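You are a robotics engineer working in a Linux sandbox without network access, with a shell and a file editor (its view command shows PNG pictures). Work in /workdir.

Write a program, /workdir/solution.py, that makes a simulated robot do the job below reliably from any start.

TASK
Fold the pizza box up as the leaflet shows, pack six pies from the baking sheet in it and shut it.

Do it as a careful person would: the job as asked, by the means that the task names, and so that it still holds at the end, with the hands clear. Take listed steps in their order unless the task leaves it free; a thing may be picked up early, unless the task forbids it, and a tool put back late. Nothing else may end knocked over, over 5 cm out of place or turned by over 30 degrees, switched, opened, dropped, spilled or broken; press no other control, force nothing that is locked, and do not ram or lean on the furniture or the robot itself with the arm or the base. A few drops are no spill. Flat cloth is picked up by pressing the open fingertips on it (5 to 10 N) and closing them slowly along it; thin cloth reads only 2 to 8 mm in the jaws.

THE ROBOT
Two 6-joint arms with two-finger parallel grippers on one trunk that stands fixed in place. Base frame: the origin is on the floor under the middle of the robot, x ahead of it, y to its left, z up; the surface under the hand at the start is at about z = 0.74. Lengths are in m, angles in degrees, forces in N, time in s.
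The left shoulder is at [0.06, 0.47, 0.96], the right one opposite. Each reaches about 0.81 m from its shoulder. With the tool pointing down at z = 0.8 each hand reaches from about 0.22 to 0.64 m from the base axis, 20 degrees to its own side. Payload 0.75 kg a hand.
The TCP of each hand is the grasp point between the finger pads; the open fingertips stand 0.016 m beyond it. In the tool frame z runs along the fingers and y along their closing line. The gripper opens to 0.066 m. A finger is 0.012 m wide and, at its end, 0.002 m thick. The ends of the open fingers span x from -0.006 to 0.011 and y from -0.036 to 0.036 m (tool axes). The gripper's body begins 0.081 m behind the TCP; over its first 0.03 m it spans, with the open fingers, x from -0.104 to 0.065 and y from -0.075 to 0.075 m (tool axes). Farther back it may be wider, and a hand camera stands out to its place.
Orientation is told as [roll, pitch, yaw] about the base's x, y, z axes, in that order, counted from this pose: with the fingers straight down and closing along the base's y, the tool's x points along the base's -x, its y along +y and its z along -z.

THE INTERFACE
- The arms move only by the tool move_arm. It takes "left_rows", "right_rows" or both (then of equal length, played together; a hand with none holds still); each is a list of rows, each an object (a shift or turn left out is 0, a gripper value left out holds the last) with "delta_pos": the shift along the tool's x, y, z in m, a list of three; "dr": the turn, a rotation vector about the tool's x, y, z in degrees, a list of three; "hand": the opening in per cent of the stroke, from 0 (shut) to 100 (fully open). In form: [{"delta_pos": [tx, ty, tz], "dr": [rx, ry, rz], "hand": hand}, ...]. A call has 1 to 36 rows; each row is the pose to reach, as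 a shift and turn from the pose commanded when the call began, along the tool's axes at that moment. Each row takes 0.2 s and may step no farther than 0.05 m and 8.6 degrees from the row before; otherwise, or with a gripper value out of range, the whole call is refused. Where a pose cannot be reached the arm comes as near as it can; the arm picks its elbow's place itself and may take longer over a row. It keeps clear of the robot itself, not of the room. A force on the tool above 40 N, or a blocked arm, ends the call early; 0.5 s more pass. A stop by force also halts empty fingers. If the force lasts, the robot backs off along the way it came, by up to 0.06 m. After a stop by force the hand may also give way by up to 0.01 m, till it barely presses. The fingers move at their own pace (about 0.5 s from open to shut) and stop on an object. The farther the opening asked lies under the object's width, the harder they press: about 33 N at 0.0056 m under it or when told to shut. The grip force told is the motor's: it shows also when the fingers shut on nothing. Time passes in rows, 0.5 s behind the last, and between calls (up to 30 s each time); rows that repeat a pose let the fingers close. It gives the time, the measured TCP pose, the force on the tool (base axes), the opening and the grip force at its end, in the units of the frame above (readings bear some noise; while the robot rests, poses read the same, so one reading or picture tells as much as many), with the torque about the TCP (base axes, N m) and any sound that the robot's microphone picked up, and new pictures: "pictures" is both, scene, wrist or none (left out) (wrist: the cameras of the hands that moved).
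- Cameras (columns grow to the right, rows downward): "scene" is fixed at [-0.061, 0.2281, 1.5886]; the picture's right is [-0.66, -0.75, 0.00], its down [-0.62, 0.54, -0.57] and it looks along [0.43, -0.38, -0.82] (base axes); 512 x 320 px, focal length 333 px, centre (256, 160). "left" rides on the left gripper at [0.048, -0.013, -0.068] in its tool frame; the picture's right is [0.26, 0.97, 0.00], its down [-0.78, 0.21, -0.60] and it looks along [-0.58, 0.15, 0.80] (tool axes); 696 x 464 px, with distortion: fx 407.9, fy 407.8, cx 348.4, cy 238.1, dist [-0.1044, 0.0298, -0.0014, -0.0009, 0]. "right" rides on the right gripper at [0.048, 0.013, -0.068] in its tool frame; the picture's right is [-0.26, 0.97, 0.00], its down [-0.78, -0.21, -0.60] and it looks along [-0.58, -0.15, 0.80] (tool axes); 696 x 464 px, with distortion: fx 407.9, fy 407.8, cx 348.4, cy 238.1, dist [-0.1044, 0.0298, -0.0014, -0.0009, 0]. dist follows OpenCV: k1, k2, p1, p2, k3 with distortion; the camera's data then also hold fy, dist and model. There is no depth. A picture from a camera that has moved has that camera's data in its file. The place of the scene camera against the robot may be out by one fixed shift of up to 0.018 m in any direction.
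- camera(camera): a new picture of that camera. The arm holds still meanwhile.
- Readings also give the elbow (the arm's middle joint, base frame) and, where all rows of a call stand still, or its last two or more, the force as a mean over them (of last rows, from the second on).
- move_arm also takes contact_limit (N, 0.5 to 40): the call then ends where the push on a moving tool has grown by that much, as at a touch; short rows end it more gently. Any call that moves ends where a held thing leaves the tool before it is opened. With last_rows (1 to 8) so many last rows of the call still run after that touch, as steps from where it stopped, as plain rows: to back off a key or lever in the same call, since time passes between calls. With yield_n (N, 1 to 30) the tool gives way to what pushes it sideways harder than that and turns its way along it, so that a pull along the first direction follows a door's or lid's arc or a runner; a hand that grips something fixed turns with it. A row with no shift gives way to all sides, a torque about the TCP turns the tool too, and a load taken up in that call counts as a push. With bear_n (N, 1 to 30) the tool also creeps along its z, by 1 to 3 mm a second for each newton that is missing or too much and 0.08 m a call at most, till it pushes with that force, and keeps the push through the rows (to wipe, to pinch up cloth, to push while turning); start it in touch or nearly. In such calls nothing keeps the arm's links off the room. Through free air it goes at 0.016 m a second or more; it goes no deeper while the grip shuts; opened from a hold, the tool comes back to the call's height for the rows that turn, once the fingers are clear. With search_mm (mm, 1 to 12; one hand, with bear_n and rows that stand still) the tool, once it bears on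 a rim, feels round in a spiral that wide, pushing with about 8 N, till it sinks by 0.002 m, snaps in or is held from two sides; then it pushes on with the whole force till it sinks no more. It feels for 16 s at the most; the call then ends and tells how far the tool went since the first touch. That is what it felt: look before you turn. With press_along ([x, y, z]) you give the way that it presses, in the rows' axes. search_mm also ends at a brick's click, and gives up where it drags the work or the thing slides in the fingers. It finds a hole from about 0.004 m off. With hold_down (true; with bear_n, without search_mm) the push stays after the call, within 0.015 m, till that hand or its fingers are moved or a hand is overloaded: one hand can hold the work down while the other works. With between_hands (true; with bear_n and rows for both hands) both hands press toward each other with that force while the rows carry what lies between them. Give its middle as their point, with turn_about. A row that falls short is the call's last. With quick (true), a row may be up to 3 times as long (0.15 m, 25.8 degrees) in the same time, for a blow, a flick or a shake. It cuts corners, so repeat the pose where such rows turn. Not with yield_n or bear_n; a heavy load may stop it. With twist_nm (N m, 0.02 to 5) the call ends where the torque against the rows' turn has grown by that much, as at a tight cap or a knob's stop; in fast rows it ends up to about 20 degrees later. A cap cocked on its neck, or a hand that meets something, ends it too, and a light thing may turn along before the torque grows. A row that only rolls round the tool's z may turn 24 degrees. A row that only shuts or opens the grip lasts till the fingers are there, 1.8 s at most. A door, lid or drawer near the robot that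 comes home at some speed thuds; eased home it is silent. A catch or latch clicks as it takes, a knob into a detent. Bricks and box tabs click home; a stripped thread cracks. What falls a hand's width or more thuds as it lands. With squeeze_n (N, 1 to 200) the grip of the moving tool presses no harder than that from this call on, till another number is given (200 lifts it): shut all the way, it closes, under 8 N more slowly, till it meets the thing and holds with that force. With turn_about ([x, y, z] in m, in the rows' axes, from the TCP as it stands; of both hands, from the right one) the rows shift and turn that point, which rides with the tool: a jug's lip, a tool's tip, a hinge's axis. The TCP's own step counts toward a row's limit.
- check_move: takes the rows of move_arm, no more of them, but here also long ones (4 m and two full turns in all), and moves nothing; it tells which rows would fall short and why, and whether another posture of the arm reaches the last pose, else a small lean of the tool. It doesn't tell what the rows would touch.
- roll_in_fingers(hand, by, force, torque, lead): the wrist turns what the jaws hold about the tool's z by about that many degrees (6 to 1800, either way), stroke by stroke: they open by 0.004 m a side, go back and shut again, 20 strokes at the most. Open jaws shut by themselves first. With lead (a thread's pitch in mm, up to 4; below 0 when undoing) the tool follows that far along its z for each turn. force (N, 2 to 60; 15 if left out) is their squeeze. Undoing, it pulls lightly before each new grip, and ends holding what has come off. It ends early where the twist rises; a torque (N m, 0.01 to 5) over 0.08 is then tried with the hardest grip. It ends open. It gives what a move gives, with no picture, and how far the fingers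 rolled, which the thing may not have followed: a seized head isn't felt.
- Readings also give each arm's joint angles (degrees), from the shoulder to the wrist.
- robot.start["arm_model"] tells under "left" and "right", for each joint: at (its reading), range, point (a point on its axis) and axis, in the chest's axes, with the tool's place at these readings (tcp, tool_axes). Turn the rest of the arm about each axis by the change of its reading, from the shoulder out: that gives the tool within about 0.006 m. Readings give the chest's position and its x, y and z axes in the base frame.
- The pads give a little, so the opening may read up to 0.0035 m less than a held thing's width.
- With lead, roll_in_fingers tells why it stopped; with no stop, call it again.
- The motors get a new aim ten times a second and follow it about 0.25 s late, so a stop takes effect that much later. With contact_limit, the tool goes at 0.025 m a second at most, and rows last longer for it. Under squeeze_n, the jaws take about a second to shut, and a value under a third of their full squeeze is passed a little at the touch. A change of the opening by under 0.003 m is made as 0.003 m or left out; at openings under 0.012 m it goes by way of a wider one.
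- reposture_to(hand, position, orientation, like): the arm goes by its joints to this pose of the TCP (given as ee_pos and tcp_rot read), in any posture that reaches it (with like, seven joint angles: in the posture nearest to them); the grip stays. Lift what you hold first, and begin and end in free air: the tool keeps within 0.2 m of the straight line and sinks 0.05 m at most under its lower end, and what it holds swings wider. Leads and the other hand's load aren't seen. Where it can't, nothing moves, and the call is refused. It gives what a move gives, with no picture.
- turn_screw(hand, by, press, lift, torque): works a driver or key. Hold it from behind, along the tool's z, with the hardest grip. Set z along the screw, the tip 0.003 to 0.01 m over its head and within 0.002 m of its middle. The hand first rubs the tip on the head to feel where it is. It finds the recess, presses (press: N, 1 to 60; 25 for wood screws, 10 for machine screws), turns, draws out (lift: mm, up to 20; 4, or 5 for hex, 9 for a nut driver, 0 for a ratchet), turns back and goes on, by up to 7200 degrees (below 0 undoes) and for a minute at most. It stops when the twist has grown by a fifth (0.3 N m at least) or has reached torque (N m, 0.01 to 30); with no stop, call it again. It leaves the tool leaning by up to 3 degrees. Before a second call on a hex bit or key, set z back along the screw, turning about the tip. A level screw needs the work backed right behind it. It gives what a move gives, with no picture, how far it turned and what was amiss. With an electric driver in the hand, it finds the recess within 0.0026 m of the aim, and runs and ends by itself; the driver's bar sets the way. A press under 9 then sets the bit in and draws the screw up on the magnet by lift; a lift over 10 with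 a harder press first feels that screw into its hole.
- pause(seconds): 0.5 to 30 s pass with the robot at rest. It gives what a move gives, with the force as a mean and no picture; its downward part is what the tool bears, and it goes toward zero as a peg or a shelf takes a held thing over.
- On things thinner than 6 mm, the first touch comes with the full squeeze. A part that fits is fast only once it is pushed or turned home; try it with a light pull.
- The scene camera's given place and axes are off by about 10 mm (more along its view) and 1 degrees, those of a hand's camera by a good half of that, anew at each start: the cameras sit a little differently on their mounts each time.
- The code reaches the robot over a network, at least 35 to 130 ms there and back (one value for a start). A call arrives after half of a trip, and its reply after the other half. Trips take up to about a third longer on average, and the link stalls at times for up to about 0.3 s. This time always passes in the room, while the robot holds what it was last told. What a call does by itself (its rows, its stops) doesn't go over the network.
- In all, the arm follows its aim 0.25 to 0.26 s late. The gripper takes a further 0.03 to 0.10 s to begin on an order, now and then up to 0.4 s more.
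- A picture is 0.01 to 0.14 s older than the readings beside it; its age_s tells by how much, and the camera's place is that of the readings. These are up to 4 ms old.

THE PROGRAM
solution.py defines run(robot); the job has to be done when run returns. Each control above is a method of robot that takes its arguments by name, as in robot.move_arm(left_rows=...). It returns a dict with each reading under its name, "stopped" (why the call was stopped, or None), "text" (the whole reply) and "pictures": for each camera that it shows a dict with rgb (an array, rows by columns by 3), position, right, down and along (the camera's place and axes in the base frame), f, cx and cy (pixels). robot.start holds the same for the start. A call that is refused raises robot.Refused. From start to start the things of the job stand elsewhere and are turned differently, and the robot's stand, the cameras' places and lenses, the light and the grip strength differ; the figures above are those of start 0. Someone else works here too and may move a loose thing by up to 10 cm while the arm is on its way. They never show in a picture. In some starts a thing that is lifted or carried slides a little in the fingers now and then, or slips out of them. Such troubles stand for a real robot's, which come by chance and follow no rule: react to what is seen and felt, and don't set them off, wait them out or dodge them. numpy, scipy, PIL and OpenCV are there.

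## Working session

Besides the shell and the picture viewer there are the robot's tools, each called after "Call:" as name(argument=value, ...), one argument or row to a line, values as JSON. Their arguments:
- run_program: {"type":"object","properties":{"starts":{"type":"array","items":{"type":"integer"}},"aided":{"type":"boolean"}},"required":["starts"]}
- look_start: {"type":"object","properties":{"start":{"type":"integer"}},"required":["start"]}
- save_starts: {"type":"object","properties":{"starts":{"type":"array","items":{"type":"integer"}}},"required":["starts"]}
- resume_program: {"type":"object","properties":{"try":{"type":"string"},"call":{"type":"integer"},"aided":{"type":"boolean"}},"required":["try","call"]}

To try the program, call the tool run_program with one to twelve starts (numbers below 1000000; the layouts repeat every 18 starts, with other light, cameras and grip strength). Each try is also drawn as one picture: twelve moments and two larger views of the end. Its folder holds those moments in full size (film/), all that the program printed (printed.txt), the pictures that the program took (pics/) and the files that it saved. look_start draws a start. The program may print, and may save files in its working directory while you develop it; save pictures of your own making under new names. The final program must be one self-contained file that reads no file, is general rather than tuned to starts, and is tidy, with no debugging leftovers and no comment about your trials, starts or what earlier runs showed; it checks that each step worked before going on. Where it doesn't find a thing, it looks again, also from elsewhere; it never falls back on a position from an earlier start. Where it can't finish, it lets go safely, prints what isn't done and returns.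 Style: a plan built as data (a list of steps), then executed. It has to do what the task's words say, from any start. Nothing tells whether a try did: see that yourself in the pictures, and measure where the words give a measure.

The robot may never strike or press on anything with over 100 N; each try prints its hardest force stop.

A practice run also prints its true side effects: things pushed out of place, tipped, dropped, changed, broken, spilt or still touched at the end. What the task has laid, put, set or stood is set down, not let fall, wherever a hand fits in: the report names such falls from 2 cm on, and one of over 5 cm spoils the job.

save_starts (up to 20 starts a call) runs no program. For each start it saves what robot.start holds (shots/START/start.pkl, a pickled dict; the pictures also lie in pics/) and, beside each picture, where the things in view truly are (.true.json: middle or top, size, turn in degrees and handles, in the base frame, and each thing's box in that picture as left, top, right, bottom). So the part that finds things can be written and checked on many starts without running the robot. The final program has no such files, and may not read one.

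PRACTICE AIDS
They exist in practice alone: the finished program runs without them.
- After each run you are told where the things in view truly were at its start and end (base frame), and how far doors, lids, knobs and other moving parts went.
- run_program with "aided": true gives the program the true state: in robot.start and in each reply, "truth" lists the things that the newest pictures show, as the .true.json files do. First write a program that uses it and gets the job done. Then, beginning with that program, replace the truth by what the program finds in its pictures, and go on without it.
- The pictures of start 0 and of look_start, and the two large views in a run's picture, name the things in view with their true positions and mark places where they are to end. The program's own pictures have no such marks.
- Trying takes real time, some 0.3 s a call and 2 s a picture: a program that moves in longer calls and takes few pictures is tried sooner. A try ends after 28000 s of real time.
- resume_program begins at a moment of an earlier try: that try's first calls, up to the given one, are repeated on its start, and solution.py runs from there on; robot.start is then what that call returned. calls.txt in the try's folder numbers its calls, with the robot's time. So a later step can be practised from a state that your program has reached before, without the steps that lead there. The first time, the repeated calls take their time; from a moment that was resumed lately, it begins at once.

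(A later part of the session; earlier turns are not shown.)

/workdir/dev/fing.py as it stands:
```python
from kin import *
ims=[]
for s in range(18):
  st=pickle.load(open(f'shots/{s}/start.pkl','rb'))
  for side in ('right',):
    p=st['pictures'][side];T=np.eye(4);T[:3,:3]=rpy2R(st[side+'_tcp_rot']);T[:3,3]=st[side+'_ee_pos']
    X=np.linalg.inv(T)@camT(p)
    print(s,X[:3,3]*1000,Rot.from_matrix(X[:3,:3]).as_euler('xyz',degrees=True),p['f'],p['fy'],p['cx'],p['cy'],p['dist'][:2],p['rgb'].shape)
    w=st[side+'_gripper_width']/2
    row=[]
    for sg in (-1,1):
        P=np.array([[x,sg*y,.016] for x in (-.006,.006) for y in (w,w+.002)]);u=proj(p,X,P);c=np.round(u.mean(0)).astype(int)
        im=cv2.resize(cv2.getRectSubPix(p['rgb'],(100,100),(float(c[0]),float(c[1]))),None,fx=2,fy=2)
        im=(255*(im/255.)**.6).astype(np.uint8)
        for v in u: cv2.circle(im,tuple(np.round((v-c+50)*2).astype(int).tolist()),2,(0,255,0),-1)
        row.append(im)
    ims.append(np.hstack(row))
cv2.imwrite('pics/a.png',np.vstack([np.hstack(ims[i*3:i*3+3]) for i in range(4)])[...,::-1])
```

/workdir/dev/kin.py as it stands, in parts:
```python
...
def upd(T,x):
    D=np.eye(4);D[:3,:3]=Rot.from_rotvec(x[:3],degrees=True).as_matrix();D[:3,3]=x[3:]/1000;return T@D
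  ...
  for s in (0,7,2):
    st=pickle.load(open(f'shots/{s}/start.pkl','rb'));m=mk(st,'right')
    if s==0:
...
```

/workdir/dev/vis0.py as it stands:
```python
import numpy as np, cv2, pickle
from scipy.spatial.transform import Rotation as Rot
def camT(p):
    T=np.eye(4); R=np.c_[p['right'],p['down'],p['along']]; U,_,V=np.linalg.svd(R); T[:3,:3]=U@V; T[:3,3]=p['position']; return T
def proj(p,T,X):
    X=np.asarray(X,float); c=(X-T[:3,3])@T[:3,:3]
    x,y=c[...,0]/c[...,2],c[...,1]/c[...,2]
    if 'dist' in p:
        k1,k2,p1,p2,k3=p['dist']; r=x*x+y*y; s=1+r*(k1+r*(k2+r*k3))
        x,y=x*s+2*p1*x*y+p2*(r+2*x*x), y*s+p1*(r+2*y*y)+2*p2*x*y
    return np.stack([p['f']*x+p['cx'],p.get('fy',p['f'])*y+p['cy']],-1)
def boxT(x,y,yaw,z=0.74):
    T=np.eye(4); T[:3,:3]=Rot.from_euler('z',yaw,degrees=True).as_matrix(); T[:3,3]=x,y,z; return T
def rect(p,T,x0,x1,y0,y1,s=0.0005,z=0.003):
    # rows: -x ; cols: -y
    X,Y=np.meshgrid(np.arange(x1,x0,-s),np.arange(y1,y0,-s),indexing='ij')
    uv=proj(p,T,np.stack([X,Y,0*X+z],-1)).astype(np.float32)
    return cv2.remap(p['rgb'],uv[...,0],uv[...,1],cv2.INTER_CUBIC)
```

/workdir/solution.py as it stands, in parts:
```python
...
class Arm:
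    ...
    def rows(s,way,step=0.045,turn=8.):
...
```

View /workdir/pics/a.png

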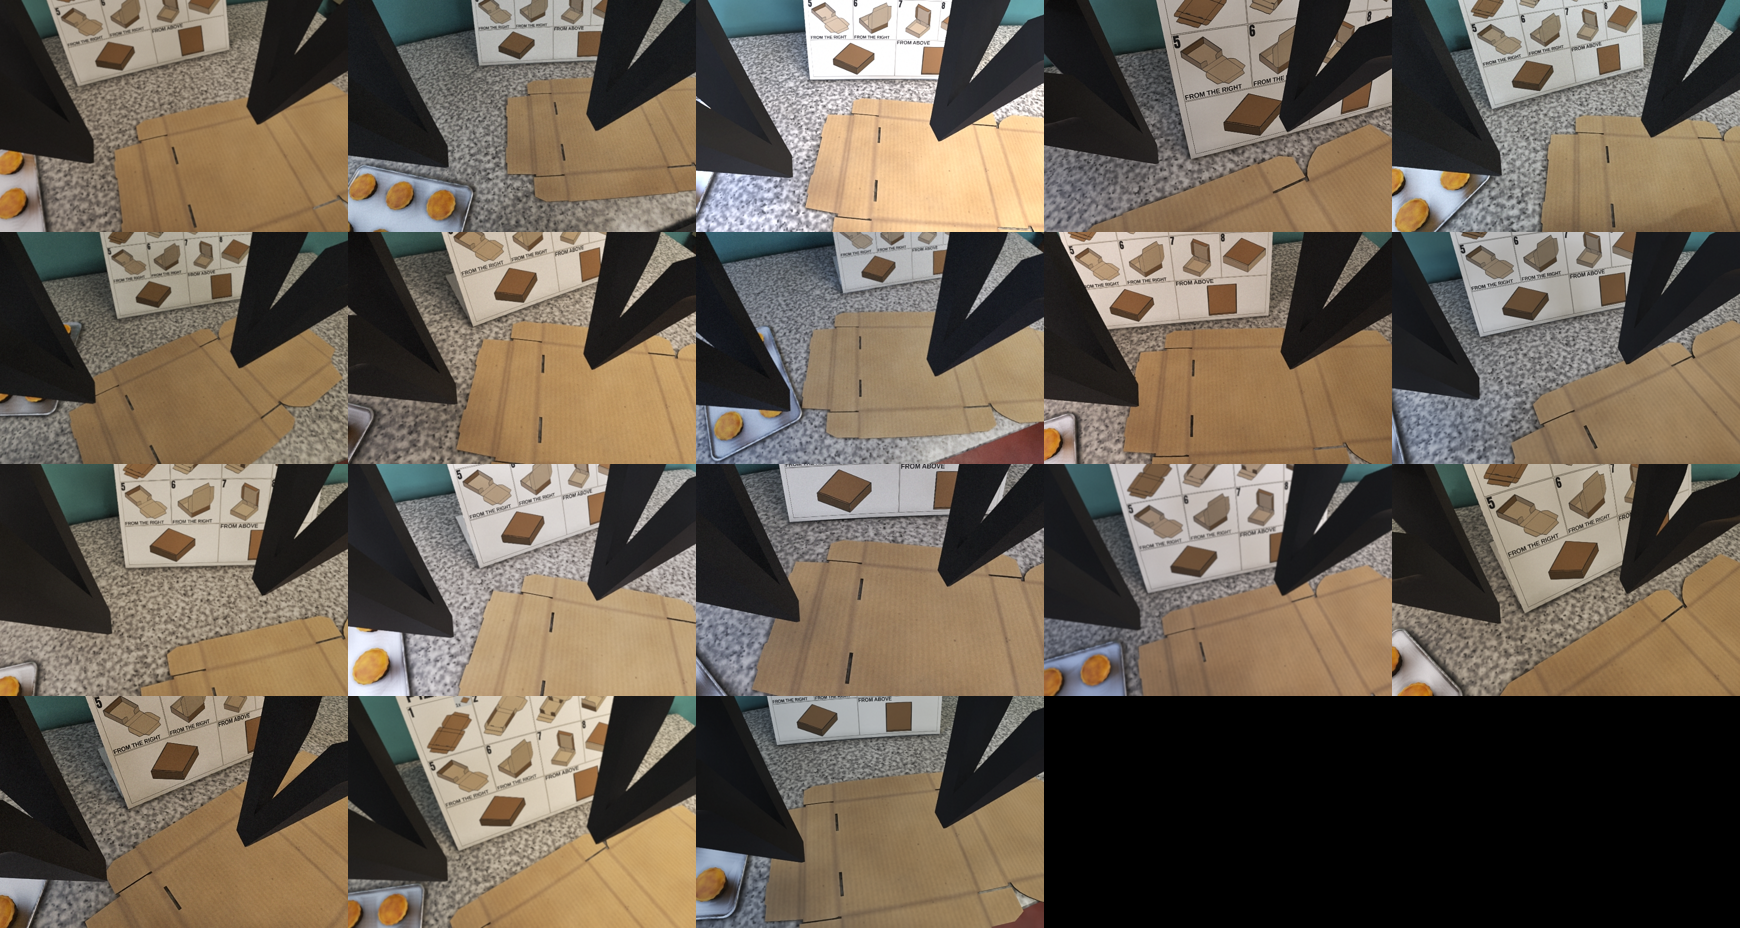

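```bash
cd /workdir; echo $PYTHONPATH; python3 dev/fing.py
```

```text
0 [ 47.42  12.75 -66.93] [-36.74   0.   104.9 ] 407.9 407.8 348.4 238.1 [-0.1   0.03] (464, 696, 3)
1 [ 47.24  12.52 -67.27] [-36.75  -0.02 104.8 ] 407.9 407.8 348.4 238.1 [-0.1   0.03] (464, 696, 3)
2 [ 47.36  12.46 -67.04] [-36.62   0.02 104.73] 407.9 407.8 348.4 238.1 [-0.1   0.03] (464, 696, 3)
3 [ 47.6   12.61 -67.21] [-36.65  -0.03 104.77] 407.9 407.8 348.4 238.1 [-0.1   0.03] (464, 696, 3)
4 [ 47.42  12.49 -67.19] [-36.73   0.01 104.83] 407.9 407.8 348.4 238.1 [-0.1   0.03] (464, 696, 3)
5 [ 47.22  12.21 -66.97] [-36.65  -0.05 104.76] 407.9 407.8 348.4 238.1 [-0.1   0.03] (464, 696, 3)
6 [ 47.83  12.55 -66.84] [-36.61   0.03 104.8 ] 407.9 407.8 348.4 238.1 [-0.1   0.03] (464, 696, 3)
7 [ 47.64  12.54 -67.25] [-36.63   0.1  104.84] 407.9 407.8 348.4 238.1 [-0.1   0.03] (464, 696, 3)
8 [ 47.71  12.54 -67.12] [-36.65  -0.02 104.9 ] 407.9 407.8 348.4 238.1 [-0.1   0.03] (464, 696, 3)
9 [ 47.63  12.43 -66.86] [-36.73   0.12 104.81] 407.9 407.8 348.4 238.1 [-0.1   0.03] (464, 696, 3)
10 [ 47.3   12.5  -67.14] [-36.66   0.05 104.83] 407.9 407.8 348.4 238.1 [-0.1   0.03] (464, 696, 3)
11 [ 47.47  12.48 -66.84] [-36.72   0.01 104.74] 407.9 407.8 348.4 238.1 [-0.1   0.03] (464, 696, 3)
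12 [ 47.36  12.46 -66.94] [-36.59   0.02 104.79] 407.9 407.8 348.4 238.1 [-0.1   0.03] (464, 696, 3)
13 [ 47.4   12.6  -66.84] [-36.61   0.09 104.68] 407.9 407.8 348.4 238.1 [-0.1   0.03] (464, 696, 3)
14 [ 47.24  12.44 -67.25] [-36.4    0.01 104.81] 407.9 407.8 348.4 238.1 [-0.1   0.03] (464, 696, 3)
15 [ 48.44  13.03 -66.2 ] [-36.7    0.01 104.87] 407.9 407.8 348.4 238.1 [-0.1   0.03] (464, 696, 3)
16 [ 47.4   12.51 -67.12] [-36.56   0.03 104.74] 407.9 407.8 348.4 238.1 [-0.1   0.03] (464, 696, 3)
17 [ 47.54  12.53 -67.17] [-36.66   0.04 104.88] 407.9 407.8 348.4 238.1 [-0.1   0.03] (464, 696, 3)
```

View /workdir/pics/a.png

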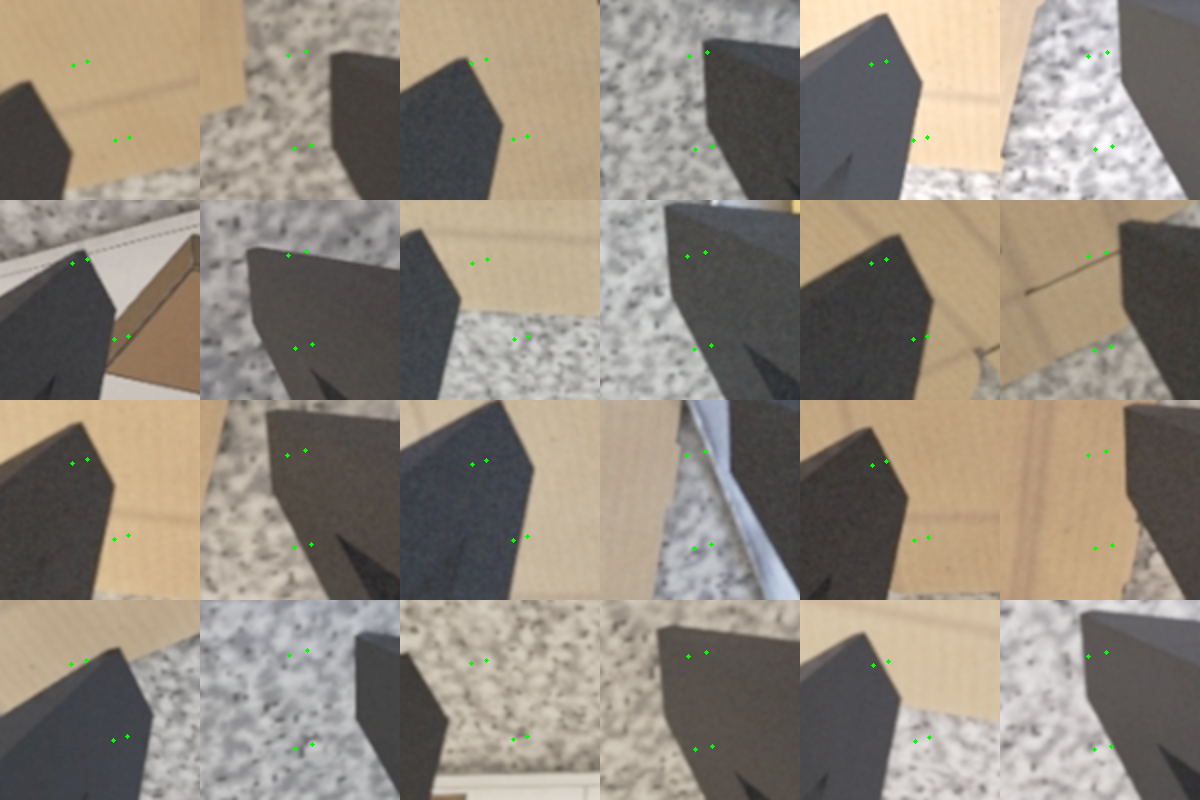

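```bash
cd /workdir; python3 -c "
import pickle,cv2,numpy as np
L=pickle.load(open('runs/003_start2/log.pkl','rb'))
ims=[(255*(L[k]['pictures']['right']['rgb']/255.)**.6).astype(np.uint8) for k in (-5,-3,-1)]
ims.append((255*(pickle.load(open('shots/3/start.pkl','rb'))['pictures']['left']['rgb']/255.)**.6).astype(np.uint8))
print([o['right_gripper_width'] for o in L[-5:]])
cv2.imwrite('pics/a.png',np.vstack([np.hstack(ims[:2]),np.hstack(ims[2:])])[...,::-1])
"
```

```text
[0.0659, 0.0499, 0.0331, 0.0172, 0.0]
```

View /workdir/pics/a.png

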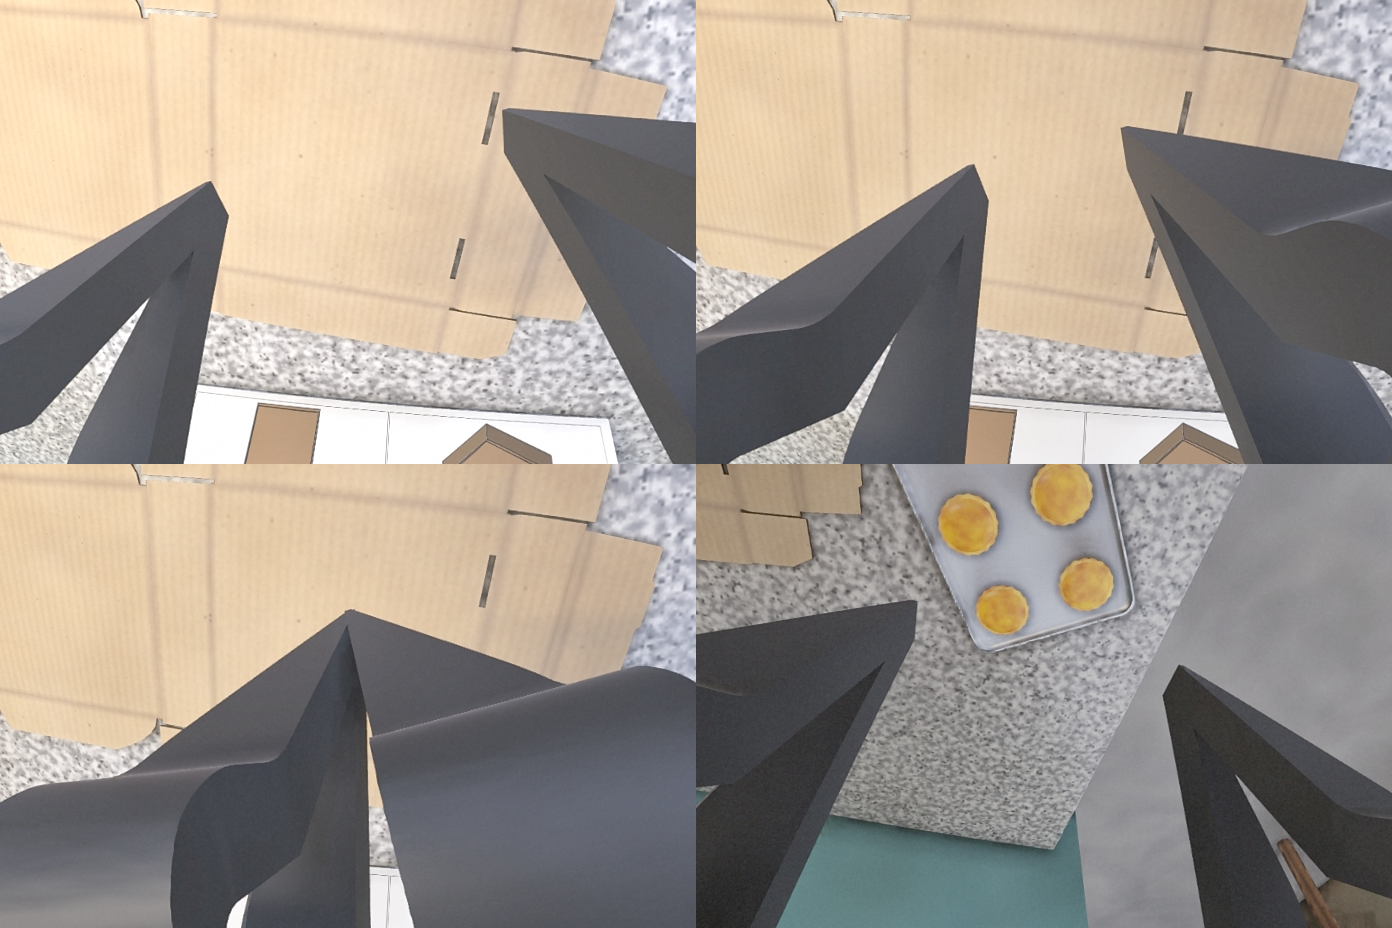

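```bash
cd /workdir; cat > dev/fing2.py <<'EOF'
from kin import *
from scipy.ndimage import map_coordinates, gaussian_filter1d
from scipy.sparse import lil_matrix
def samp(a,uv,order=1): return map_coordinates(a,[uv[...,1],uv[...,0]],order=order,mode='nearest')
def XN(side):
    s=1 if side=='right' else -1
    X=np.eye(4);X[:3,:3]=Rot.from_euler('xyz',[-36.65,0,90+s*14.8],degrees=True).as_matrix();X[:3,3]=[.0475,s*.0125,-.0671];return X
def pts(g,w):
    x0,x1,t,k1,j1,k2,j2,k3,j3=g; P=[];D=[]
    for sg in (1,-1):
        for a,d,ls in (((x0,0,16),(-k1,j1,-1),np.linspace(2,26,10)),((x1,t,16),(k2,j2,-1),np.linspace(2,18,8)),((x0,0,16),(1,0,0),np.linspace(2,10,6))):
            for l in ls:
                p=np.array(a)+l*np.array(d);P.append([p[0],sg*(p[1]+w*500),p[2]]);D.append([d[0],sg*d[1],d[2]])
    return np.array(P)/1000,np.array(D)/1000
def geom(p,X,g,w):
    P,D=pts(g,w);u=proj(p,X,P);t=proj(p,X,P+D*.1)-u;t/=np.linalg.norm(t,axis=1)[:,None];n=np.c_[t[:,1],-t[:,0]]
    c=proj(p,X,np.array([[0,sg*(w/2+.003),.004] for sg in (1,-1)]));c=np.repeat(c,len(P)//2,0)
    n*=np.sign(((u-c)*n).sum(1))[:,None]
    return u,n
def assoc(p,X,g,w,rg):
    G=np.log(cv2.GaussianBlur(p['rgb'].astype(np.float32).mean(2),(0,0),.7)+30);u,n=geom(p,X,g,w);s=np.arange(-rg-3,rg+3.1,.25)
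    pr=np.exp(samp(G,u[:,None]+s[None,:,None]*n[:,None]));e=gaussian_filter1d(pr,4,axis=1,order=1)/gaussian_filter1d(pr,16,axis=1)**.5;e[:,:12]=e[:,-12:]=0
    return u+s[e.argmax(1)][:,None]*n,n
def coarse(p,X,g,w):
    G=np.log(cv2.GaussianBlur(p['rgb'].astype(np.float32).mean(2),(0,0),2)+20);P,_=pts(g,w);u,n=geom(p,X,g,w)
    a=np.arange(-14,14.1,1);d=np.stack(np.meshgrid(a,a,np.arange(-20,21,1.5)),-1).reshape(-1,3)
    U=proj(p,X,P[None]-(d@X[:3,:3].T/1000)[:,None]);sc=np.minimum(samp(G,U+4*n,0)-samp(G,U-4*n,0),.6).mean(1)
    return np.r_[0,0,0,d[sc.argmax()]],sc.max()
V=[];C=[]
g=np.array([-6,6,1.2,.25,.03,.25,.3,0,0])
for s in range(18):
    st=pickle.load(open(f'shots/{s}/start.pkl','rb'))
    for side in ('right','left'):
        x,sc=coarse(st['pictures'][side],XN(side),g,.0659)
        C.append(x);V.append((len(C)-1,side,st['pictures'][side],.0659))
        if side=='right' and s in (0,2,7):
            L=pickle.load(open(f'runs/003_start{s}/log.pkl','rb'))
            for o in L[-5:-1]: V.append((len(C)-1,side,o['pictures'][side],o['right_gripper_width']))
C=np.array(C)
for rg in (16,10,6,3,2):
    Q=[assoc(p,upd(XN(side),C[i]),g,w,rg) for i,side,p,w in V]
    def res(x):
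        c=x[9:].reshape(-1,6)
        return np.r_[np.concatenate([((proj(p,upd(XN(side),c[i]),pts(x[:9],w)[0])-q)*n).sum(1) for (i,side,p,w),(q,n) in zip(V,Q)]),(c/[.7,.7,.7,8,8,8]).ravel()*.4,x[7:9]]
    x0=np.r_[g,C.ravel()];S=lil_matrix((len(res(x0)),len(x0)));S[:,:9]=1
    for k,v in enumerate(V): S[k*48:k*48+48,9+v[0]*6:15+v[0]*6]=1
    for k in range(C.size): S[len(V)*48+k,9+k]=1
    r=least_squares(res,x0,jac_sparsity=S,loss='soft_l1',f_scale=.5,x_scale='jac',max_nfev=30);g=r.x[:9];C=r.x[9:].reshape(-1,6)
    print(g.round(3).tolist(),np.median(abs(r.fun)))
print(C.mean(0),C.std(0));print(C[[0,4,14]]);print(np.median(abs(r.fun[:len(V)*48]).reshape(-1,48),1))
EOF
time python3 dev/fing2.py
```

```text
[-3.779, 6.118, 1.754, 0.355, 0.094, 0.21, 0.404, 0.0, 0.0] 0.12373914604647601
[-3.429, 6.481, 1.936, 0.338, 0.09, 0.21, 0.422, 0.0, 0.0] 0.11607395198324769
[-2.357, 7.554, 1.924, 0.338, 0.09, 0.209, 0.426, 0.0, 0.0] 0.07150770524269556
[-1.598, 8.317, 1.915, 0.339, 0.091, 0.208, 0.426, 0.0, 0.0] 0.05252318859740682
[-1.493, 8.425, 1.921, 0.338, 0.09, 0.208, 0.426, 0.0, 0.0] 0.05660812202471782
[-0.21  0.01 -0.06  0.45  0.3   0.66] [0.33 0.33 0.29 2.6  3.38 6.01]
[[-0.1   0.52 -0.07 -0.15 -5.34 12.81]
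 [-0.37  0.29  0.07 -2.7   2.67  2.93]
 [-0.49  0.09 -0.38 -3.54  3.76  2.03]]
[0.02 0.02 0.02 0.25 0.25 0.04 0.01 0.02 0.06 0.04 0.04 0.25 0.5  0.11 0.04 0.03 0.05 0.23 0.03 0.04 0.06 0.05 0.25 0.02 0.02 0.23 0.24 0.18 0.05 0.04 0.02 0.02 0.04
 0.03 0.08 0.07 0.01 0.06 0.2  0.03 0.06 0.02 0.03 0.06 0.17 0.01 0.02 0.03]
real	0m38.345s
user	0m37.659s
sys	0m0.724s
```

```bash
cd /workdir
cat > dev/base1.py <<'EOF'
import numpy as np, cv2, pickle, os
from scipy.spatial.transform import Rotation as Rot
np.set_printoptions(suppress=True,linewidth=200,precision=2)
R0=np.diag([-1.,1,-1]); JI=[0,1,3,4,5,6]
def rot(a,deg):
    t=np.radians(deg);K=np.array([[0,-a[2],a[1]],[a[2],0,-a[0]],[-a[1],a[0],0]]);return np.eye(3)+np.sin(t)*K+(1-np.cos(t))*K@K
def pose(R=None,p=(0,0,0)):
    T=np.eye(4);T[:3,3]=p
    if R is not None: T[:3,:3]=R
    return T
inv=np.linalg.inv
X,Y,Z=np.eye(3)
def rv(R): return Rot.from_matrix(R).as_rotvec(degrees=True)
def lerp(A,B,t): return pose(A[:3,:3]@Rot.from_rotvec(t*rv(A[:3,:3].T@B[:3,:3]),degrees=True).as_matrix(),A[:3,3]+t*(B[:3,3]-A[:3,3]))
TIP=pose(p=(.0035,0,.016))
class Arm:
    def __init__(s,robot,side,start):
        s.robot=robot;s.side=side;m=start['arm_model'][side];o=np.array([0,0,.96])
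        s.ax=np.array(m['axis'])[JI];s.ax/=np.linalg.norm(s.ax,axis=1)[:,None];s.pt=np.array(m['point'])[JI]+o;s.at=np.array(m['at'])[JI]
        s.T0=pose(Rot.from_matrix(np.array(m['tool_axes']).T).as_matrix(),m['tcp']+o)@TIP
        s.off=np.zeros(6);s.read(robot.start);s.qc=s.q.copy();s.log=[]
    def fk(s,q,jac=False):
        R=np.eye(3);t=np.zeros(3);P=[];A=[]
        for a,p,d in zip(s.ax,s.pt,q-s.at):
            P.append(R@p+t);A.append(R@a);r=rot(a,d);t=t+R@(p-r@p);R=R@r
        T=pose(R,t)@s.T0
        return (T,np.r_[np.cross(A,T[:3,3]-np.array(P)).T,np.array(A).T]) if jac else T
    def ik(s,T,q):
        for _ in range(40):
            U,J=s.fk(q,True);e=np.r_[T[:3,3]-U[:3,3],np.radians(rv(T[:3,:3]@U[:3,:3].T))]
            if abs(e).max()<1e-5: break
            d=np.degrees(np.linalg.solve(J.T@J+1e-5*np.eye(6),J.T@e));q=q+d*min(1,20/abs(d).max())
        return q
    def read(s,r):
        s.last=r;T=pose(Rot.from_euler('xyz',r[s.side+'_tcp_rot'],degrees=True).as_matrix()@R0,r[s.side+'_ee_pos'])@TIP
        s.q=s.ik(T,np.array(r[s.side+'_joint angles'])[JI]);s.w=r[s.side+'_gripper_width']
    @property
    def T(s): return s.fk(s.q+s.off)
    def send(s,qs,hs=None,**kw):
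        hs=hs if isinstance(hs,list) else [hs]*len(qs)
        for k in range(0,len(qs),36):
            A=inv(s.fk(s.qc)@inv(TIP));rows=[]
            for q,h in zip(qs[k:k+36],hs[k:k+36]):
                D=A@s.fk(q)@inv(TIP);rows.append(dict(delta_pos=D[:3,3].tolist(),dr=rv(D[:3,:3]).tolist()))
                if h is not None: rows[-1]['hand']=float(np.clip(h/.066*100,0,100))
            r=s.robot.move_arm(**{s.side+'_rows':rows},**kw);s.qc=q;s.read(r);s.log.append((s.qc.copy(),s.q.copy(),r))
            if r['stopped']: print('STOP',r['stopped']);s.qc=s.q.copy();break
        return r
    def go(s,T,h=None,step=.035,turn=6,**kw):
        A=s.fk(s.qc+s.off);n=int(max(np.linalg.norm(T[:3,3]-A[:3,3])/step,np.linalg.norm(rv(A[:3,:3].T@T[:3,:3]))/turn))+1
        q=s.qc+s.off;qs=[]
        for i in range(n): q=s.ik(lerp(A,T,(i+1)/n),q);qs.append(q-s.off)
        return s.send(qs,h,**kw)
    def settle(s,T,n=6,tol=.001):
        qd=s.ik(T,s.q+s.off)-s.off
        for i in range(n):
            e=(s.T[:3,3]-T[:3,3]);print('  settle',e*1000,s.qc-s.q)
            if np.linalg.norm(e)<tol: break
            s.send([s.qc+(qd-s.q)])
    def shift(s,D,h=None,**kw):
        return s.go(D@s.fk(s.qc+s.off),h,**kw)
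def truth(r):
    o={}
    for t in r.get('truth',[]):
        if t['name']=='pizza box': o['box']=(t['centre'],t['yaw'],t['tilt'])
        elif 'now' in t: o[t['name'][10:]]=t['now']
    return o
def down(yaw,p): return pose(rot(Z,yaw)@R0,p)
def about(a,deg,p): return pose(p=p)@pose(rot(a,deg))@pose(p=-np.array(p))
EOF
cat dev/base1.py > solution.py; cat >> solution.py <<'EOF'
def run(robot):
    A=Arm(robot,'right',robot.start);A.off=np.array([-0.54,-0.48,0.61,1.76,-0.82,1.05])
    B=pose(rot(Z,-1.92),(.3683,-.277,.74))
    def show(tag):
        r=A.last;T=inv(B)@A.T;C=inv(B)@A.fk(A.qc+A.off)
        print(tag,'tip',T[:3,3]*1000,'c-t',(C-T)[:3,3]*1000,'lag',A.qc-A.q,'F',r['right_force'],'w',A.w,r['right_grip_force'],{k:v for k,v in truth(r).items() if k in ('box','left side')} if tag[0]=='L' else '')
    T=B@down(90,(0,0,.06));A.go(T,.066);A.settle(T)
    for ax in (X,Y,Z):
        for sg in [1]*6+[-1]*12+[1]*6:
            A.shift(pose(p=ax*sg*.003));show('z')
    T=B@down(90,(0,0,.01));A.go(T);A.settle(T)
    for sg in [-1]*12+[1]*12:
        A.shift(pose(p=Z*sg*.0025));show('p')
    A.go(B@down(90,(0,0,.03)))
    T0=B@about(Y,2.6,(.127,0,.0015))@down(90,(.127,0,.0015))
    T=pose(p=Z*.004)@T0;A.go(pose(p=Z*.03)@T0);A.go(T);A.settle(T)
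    A.shift(pose(p=-Z*.016),step=.004,pictures='both');show('L down')
    A.shift(np.eye(4),.04,squeeze_n=5);A.shift(np.eye(4),.04,pictures='wrist');show('L squeeze')
    for i in range(10):
        A.shift(B@about(Y,-3,(.095,0,-.005))@inv(B),.02,pictures='wrist' if i%3==0 else 'none');show('L roll')
    A.shift(np.eye(4),.066);show('L open')
    A.shift(pose(p=Z*.1),pictures='both');show('L up')
    pickle.dump(A.log,open('log.pkl','wb'))
EOF
```

```text
(no output)
```

Call:
run_program(
  starts=[0],
  aided=true,
)

```text
start 0: the program ran to its end; ended at 114 s after 132 calls; force stops 1, the hardest at 42 N; side effects: none; picture: runs/004_start0/film.png
truly, at the start (base frame, m): pizza box middle [0.368, -0.277, 0.741], turned 178.0 degrees; pie middle [0.316, 0.184, 0.755], turned -74.0 degrees; pizza box inside top [0.368, -0.279, 0.743], turned 178.0 degrees; pie middle [0.413, 0.118, 0.755], turned 138.0 degrees; pie middle [0.479, 0.215, 0.755], turned -148.0 degrees; pie middle [0.331, 0.102, 0.755], turned 175.0 degrees; pie middle [0.494, 0.134, 0.755], turned 101.0 degrees; pie middle [0.397, 0.2, 0.755], turned -111.0 degrees; baking sheet middle [0.405, 0.159, 0.744], turned 101.0 degrees; pizza box front wall middle [0.373, -0.145, 0.741], turned to -0.0 degrees (shut 90.0, open 0.0); pizza box wall top middle [0.374, -0.116, 0.741], turned to -0.0 degrees (shut 90.0, open 0.0); pizza box right front ear middle [0.246, -0.14, 0.741], turned to -0.0 degrees (shut 90.0, open 0.0); pizza box inner wall middle [0.375, -0.088, 0.741], turned to 0.0 degrees (shut 90.0, open 0.0); pizza box right side middle [0.241, -0.273, 0.741], turned to 0.0 degrees (shut 90.0, open 0.0); pizza box left front ear middle [0.5, -0.149, 0.741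], turned to -0.0 degrees (shut 90.0, open 0.0); pizza box left side middle [0.495, -0.281, 0.741], turned to 0.0 degrees (shut 90.0, open 0.0)
truly, at the end (base frame, m): pizza box middle [0.377, -0.276, 0.742], turned 178.0 degrees; pie middle [0.316, 0.184, 0.755], turned -74.0 degrees; pizza box inside top [0.377, -0.278, 0.743], turned 178.0 degrees; pie middle [0.413, 0.118, 0.755], turned 138.0 degrees; pie middle [0.479, 0.215, 0.755], turned -148.0 degrees; pie middle [0.331, 0.102, 0.755], turned 175.0 degrees; pie middle [0.494, 0.134, 0.755], turned 101.0 degrees; pie middle [0.397, 0.2, 0.755], turned -111.0 degrees; pizza box left side middle [0.504, -0.28, 0.742], turned to 0.1 degrees (shut 90.0, open 0.0); pizza box left back ear middle [0.499, -0.412, 0.742], turned to 0.1 degrees (shut 90.0, open 0.0); pizza box left front ear middle [0.508, -0.148, 0.742], turned to 0.0 degrees (shut 90.0, open 0.0); pizza box back wall middle [0.372, -0.408, 0.741], turned to -0.0 degrees (shut 90.0, open 0.0); pizza box front wall middle [0.381, -0.144, 0.742], turned to 0.0 degrees (shut 90.0, open 0.0); pizza box wall top middle [0.382, -0.115, 0.742], turned to -0.0 degrees (shut 90.0, open 0.0); pizza box inner wall middle [0.382, -0.087, 0.742], turned to -0.0 degrees (shut 90.0, open 0.0); pizza box right side middle [0.249, -0.272, 0.742], turned to 0.0 degrees (shut 90.0, open 0.0)
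truly, parts that move: pizza box front wall turns from 90 (shut) to 0 (open) degrees: -0 at the start, -0 to -0 on the way, 0 at the end; pizza box wall top turns from 90 (shut) to 0 (open) degrees: -0 at the start, -0 to -0 on the way, -0 at the end; pizza box right front ear turns from 90 (shut) to 0 (open) degrees: -0 at the start, -0 to -0 on the way, 0 at the end; pizza box inner wall turns from 90 (shut) to 0 (open) degrees: 0 at the start, 0 to 0 on the way, -0 at the end; pizza box right side turns from 90 (shut) to 0 (open) degrees: 0 at the start, 0 to 0 on the way, 0 at the end; pizza box left front ear turns from 90 (shut) to 0 (open) degrees: -0 at the start, -0 to -0 on the way, 0 at the end; pizza box left side turns from 90 (shut) to 0 (open) degrees: 0 at the start, 0 to 0.1 on the way, 0.1 at the end; pizza box back wall turns from 90 (shut) to 0 (open) degrees: -0 at the start, -0 to -0 on the way, -0 at the end
  -0.82 -11.39] lag [ 0.05  1.2   0.31 -0.03 -1.17  0.09] F [-6.0, -2.8, 20.2] w 0.063 3.7 {'box': ([0.37, -0.277, 0.741], 178.0, 0), 'left side': 0.0}
L roll tip [129.01  -0.1    4.43] c-t [ -2.13  -0.96 -11.59] lag [ 0.09  1.3   0.21 -0.24 -1.11  0.37] F [-4.0, -1.9, 20.8] w 0.0634 4.9 {'box': ([0.37, -0.277, 0.741], 178.0, 0), 'left side': 0.0}
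L roll tip [129.05   0.11   6.14] c-t [ -2.11  -1.16 -11.63] lag [ 0.1   1.33  0.2  -0.39 -1.1   0.69] F [-5.2, -2.6, 21.9] w 0.063 3.5 {'box': ([0.37, -0.277, 0.741], 178.0, 0), 'left side': 0.0}
L roll tip [129.05  -0.01   7.68] c-t [ -2.12  -1.04 -11.5 ] lag [ 0.13  1.29  0.31 -0.52 -1.27  0.86] F [-6.8, -1.8, 22.9] w 0.063 4.3 {'box': ([0.37, -0.277, 0.741], 178.0, 0), 'left side': 0.0}
L roll tip [129.96   1.74   8.89] c-t [ -3.14  -2.79 -11.04] lag [-0.13  1.25  0.25 -0.08 -0.67  0.4 ] F [-5.1, -0.9, 17.9] w 0.0536 1.9 {'box': ([0.375, -0.276, 0.741], 178.0, 0), 'left side': 0.0}
L roll tip [128.71   2.67   8.82] c-t [-2.08 -3.73 -9.3 ] lag [-0.28  1.09  0.12 -0.11 -0.42  0.18] F [-5.7, -2.0, 13.9] w 0.0392 1.6 {'box': ([0.379, -0.275, 0.741], 178.0, 0), 'left side': 0.0}
L roll tip [128.55   3.27   8.04] c-t [-2.2  -4.33 -6.88] lag [-0.48  0.58  0.56  0.35 -0.75 -0.58] F [-4.0, 0.0, 13.0] w 0.0292 0.9 {'box': ([0.382, -0.274, 0.741], 178.0, 0), 'left side': 0.0}
L roll tip [127.59   3.29   7.7 ] c-t [-1.61 -4.34 -4.9 ] lag [-0.39  0.36  0.57 -0.28 -0.62 -0.29] F [-1.2, 2.0, 10.9] w 0.0205 0.8 {'box': ([0.384, -0.274, 0.741], 178.0, 0), 'left side': 0.0}
L roll tip [127.29   3.26   8.24] c-t [-1.75 -4.31 -3.84] lag [-0.43  0.18  0.65 -0.18 -0.61 -0.54] F [-3.0, 1.5, 11.7] w 0.0205 1.4 {'box': ([0.385, -0.274, 0.741], 178.0, 0), 'left side': 0.0}
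L roll tip [126.84   3.39   8.79] c-t [-1.84 -4.45 -2.79] lag [-0.36  0.08  0.51 -0.15 -0.15 -0.36] F [1.6, 3.9, 6.5] w 0.0202 0.1 {'box': ([0.385, -0.274, 0.741], 178.0, 0), 'left side': 0.0}
L roll tip [126.67   3.4    9.32] c-t [-2.29 -4.45 -1.77] lag [-0.55 -0.21  0.74  0.55 -0.57 -1.14] F [0.6, 2.8, 5.4] w 0.0202 0.0 {'box': ([0.385, -0.274, 0.741], 178.0, 0), 'left side': 0.0}
L open tip [135.82   0.43  20.44] c-t [-11.44  -1.48 -12.89] lag [ 0.48  0.96  1.06  0.2  -0.24  0.33] F [1.9, -0.6, 9.3] w 0.0644 0.0 {'box': ([0.379, -0.275, 0.741], 178.0, 0), 'left side': 0.1}
L up tip [122.01  -4.21  93.67] c-t [ 2.37  3.16 13.88] lag [ 0.18 -1.49 -0.58  0.82  0.92 -0.76] F [0.7, -0.8, -4.3] w 0.0659 0.1 {'box': ([0.377, -0.276, 0.742], 178.0, 0), 'left side': 0.1}
```

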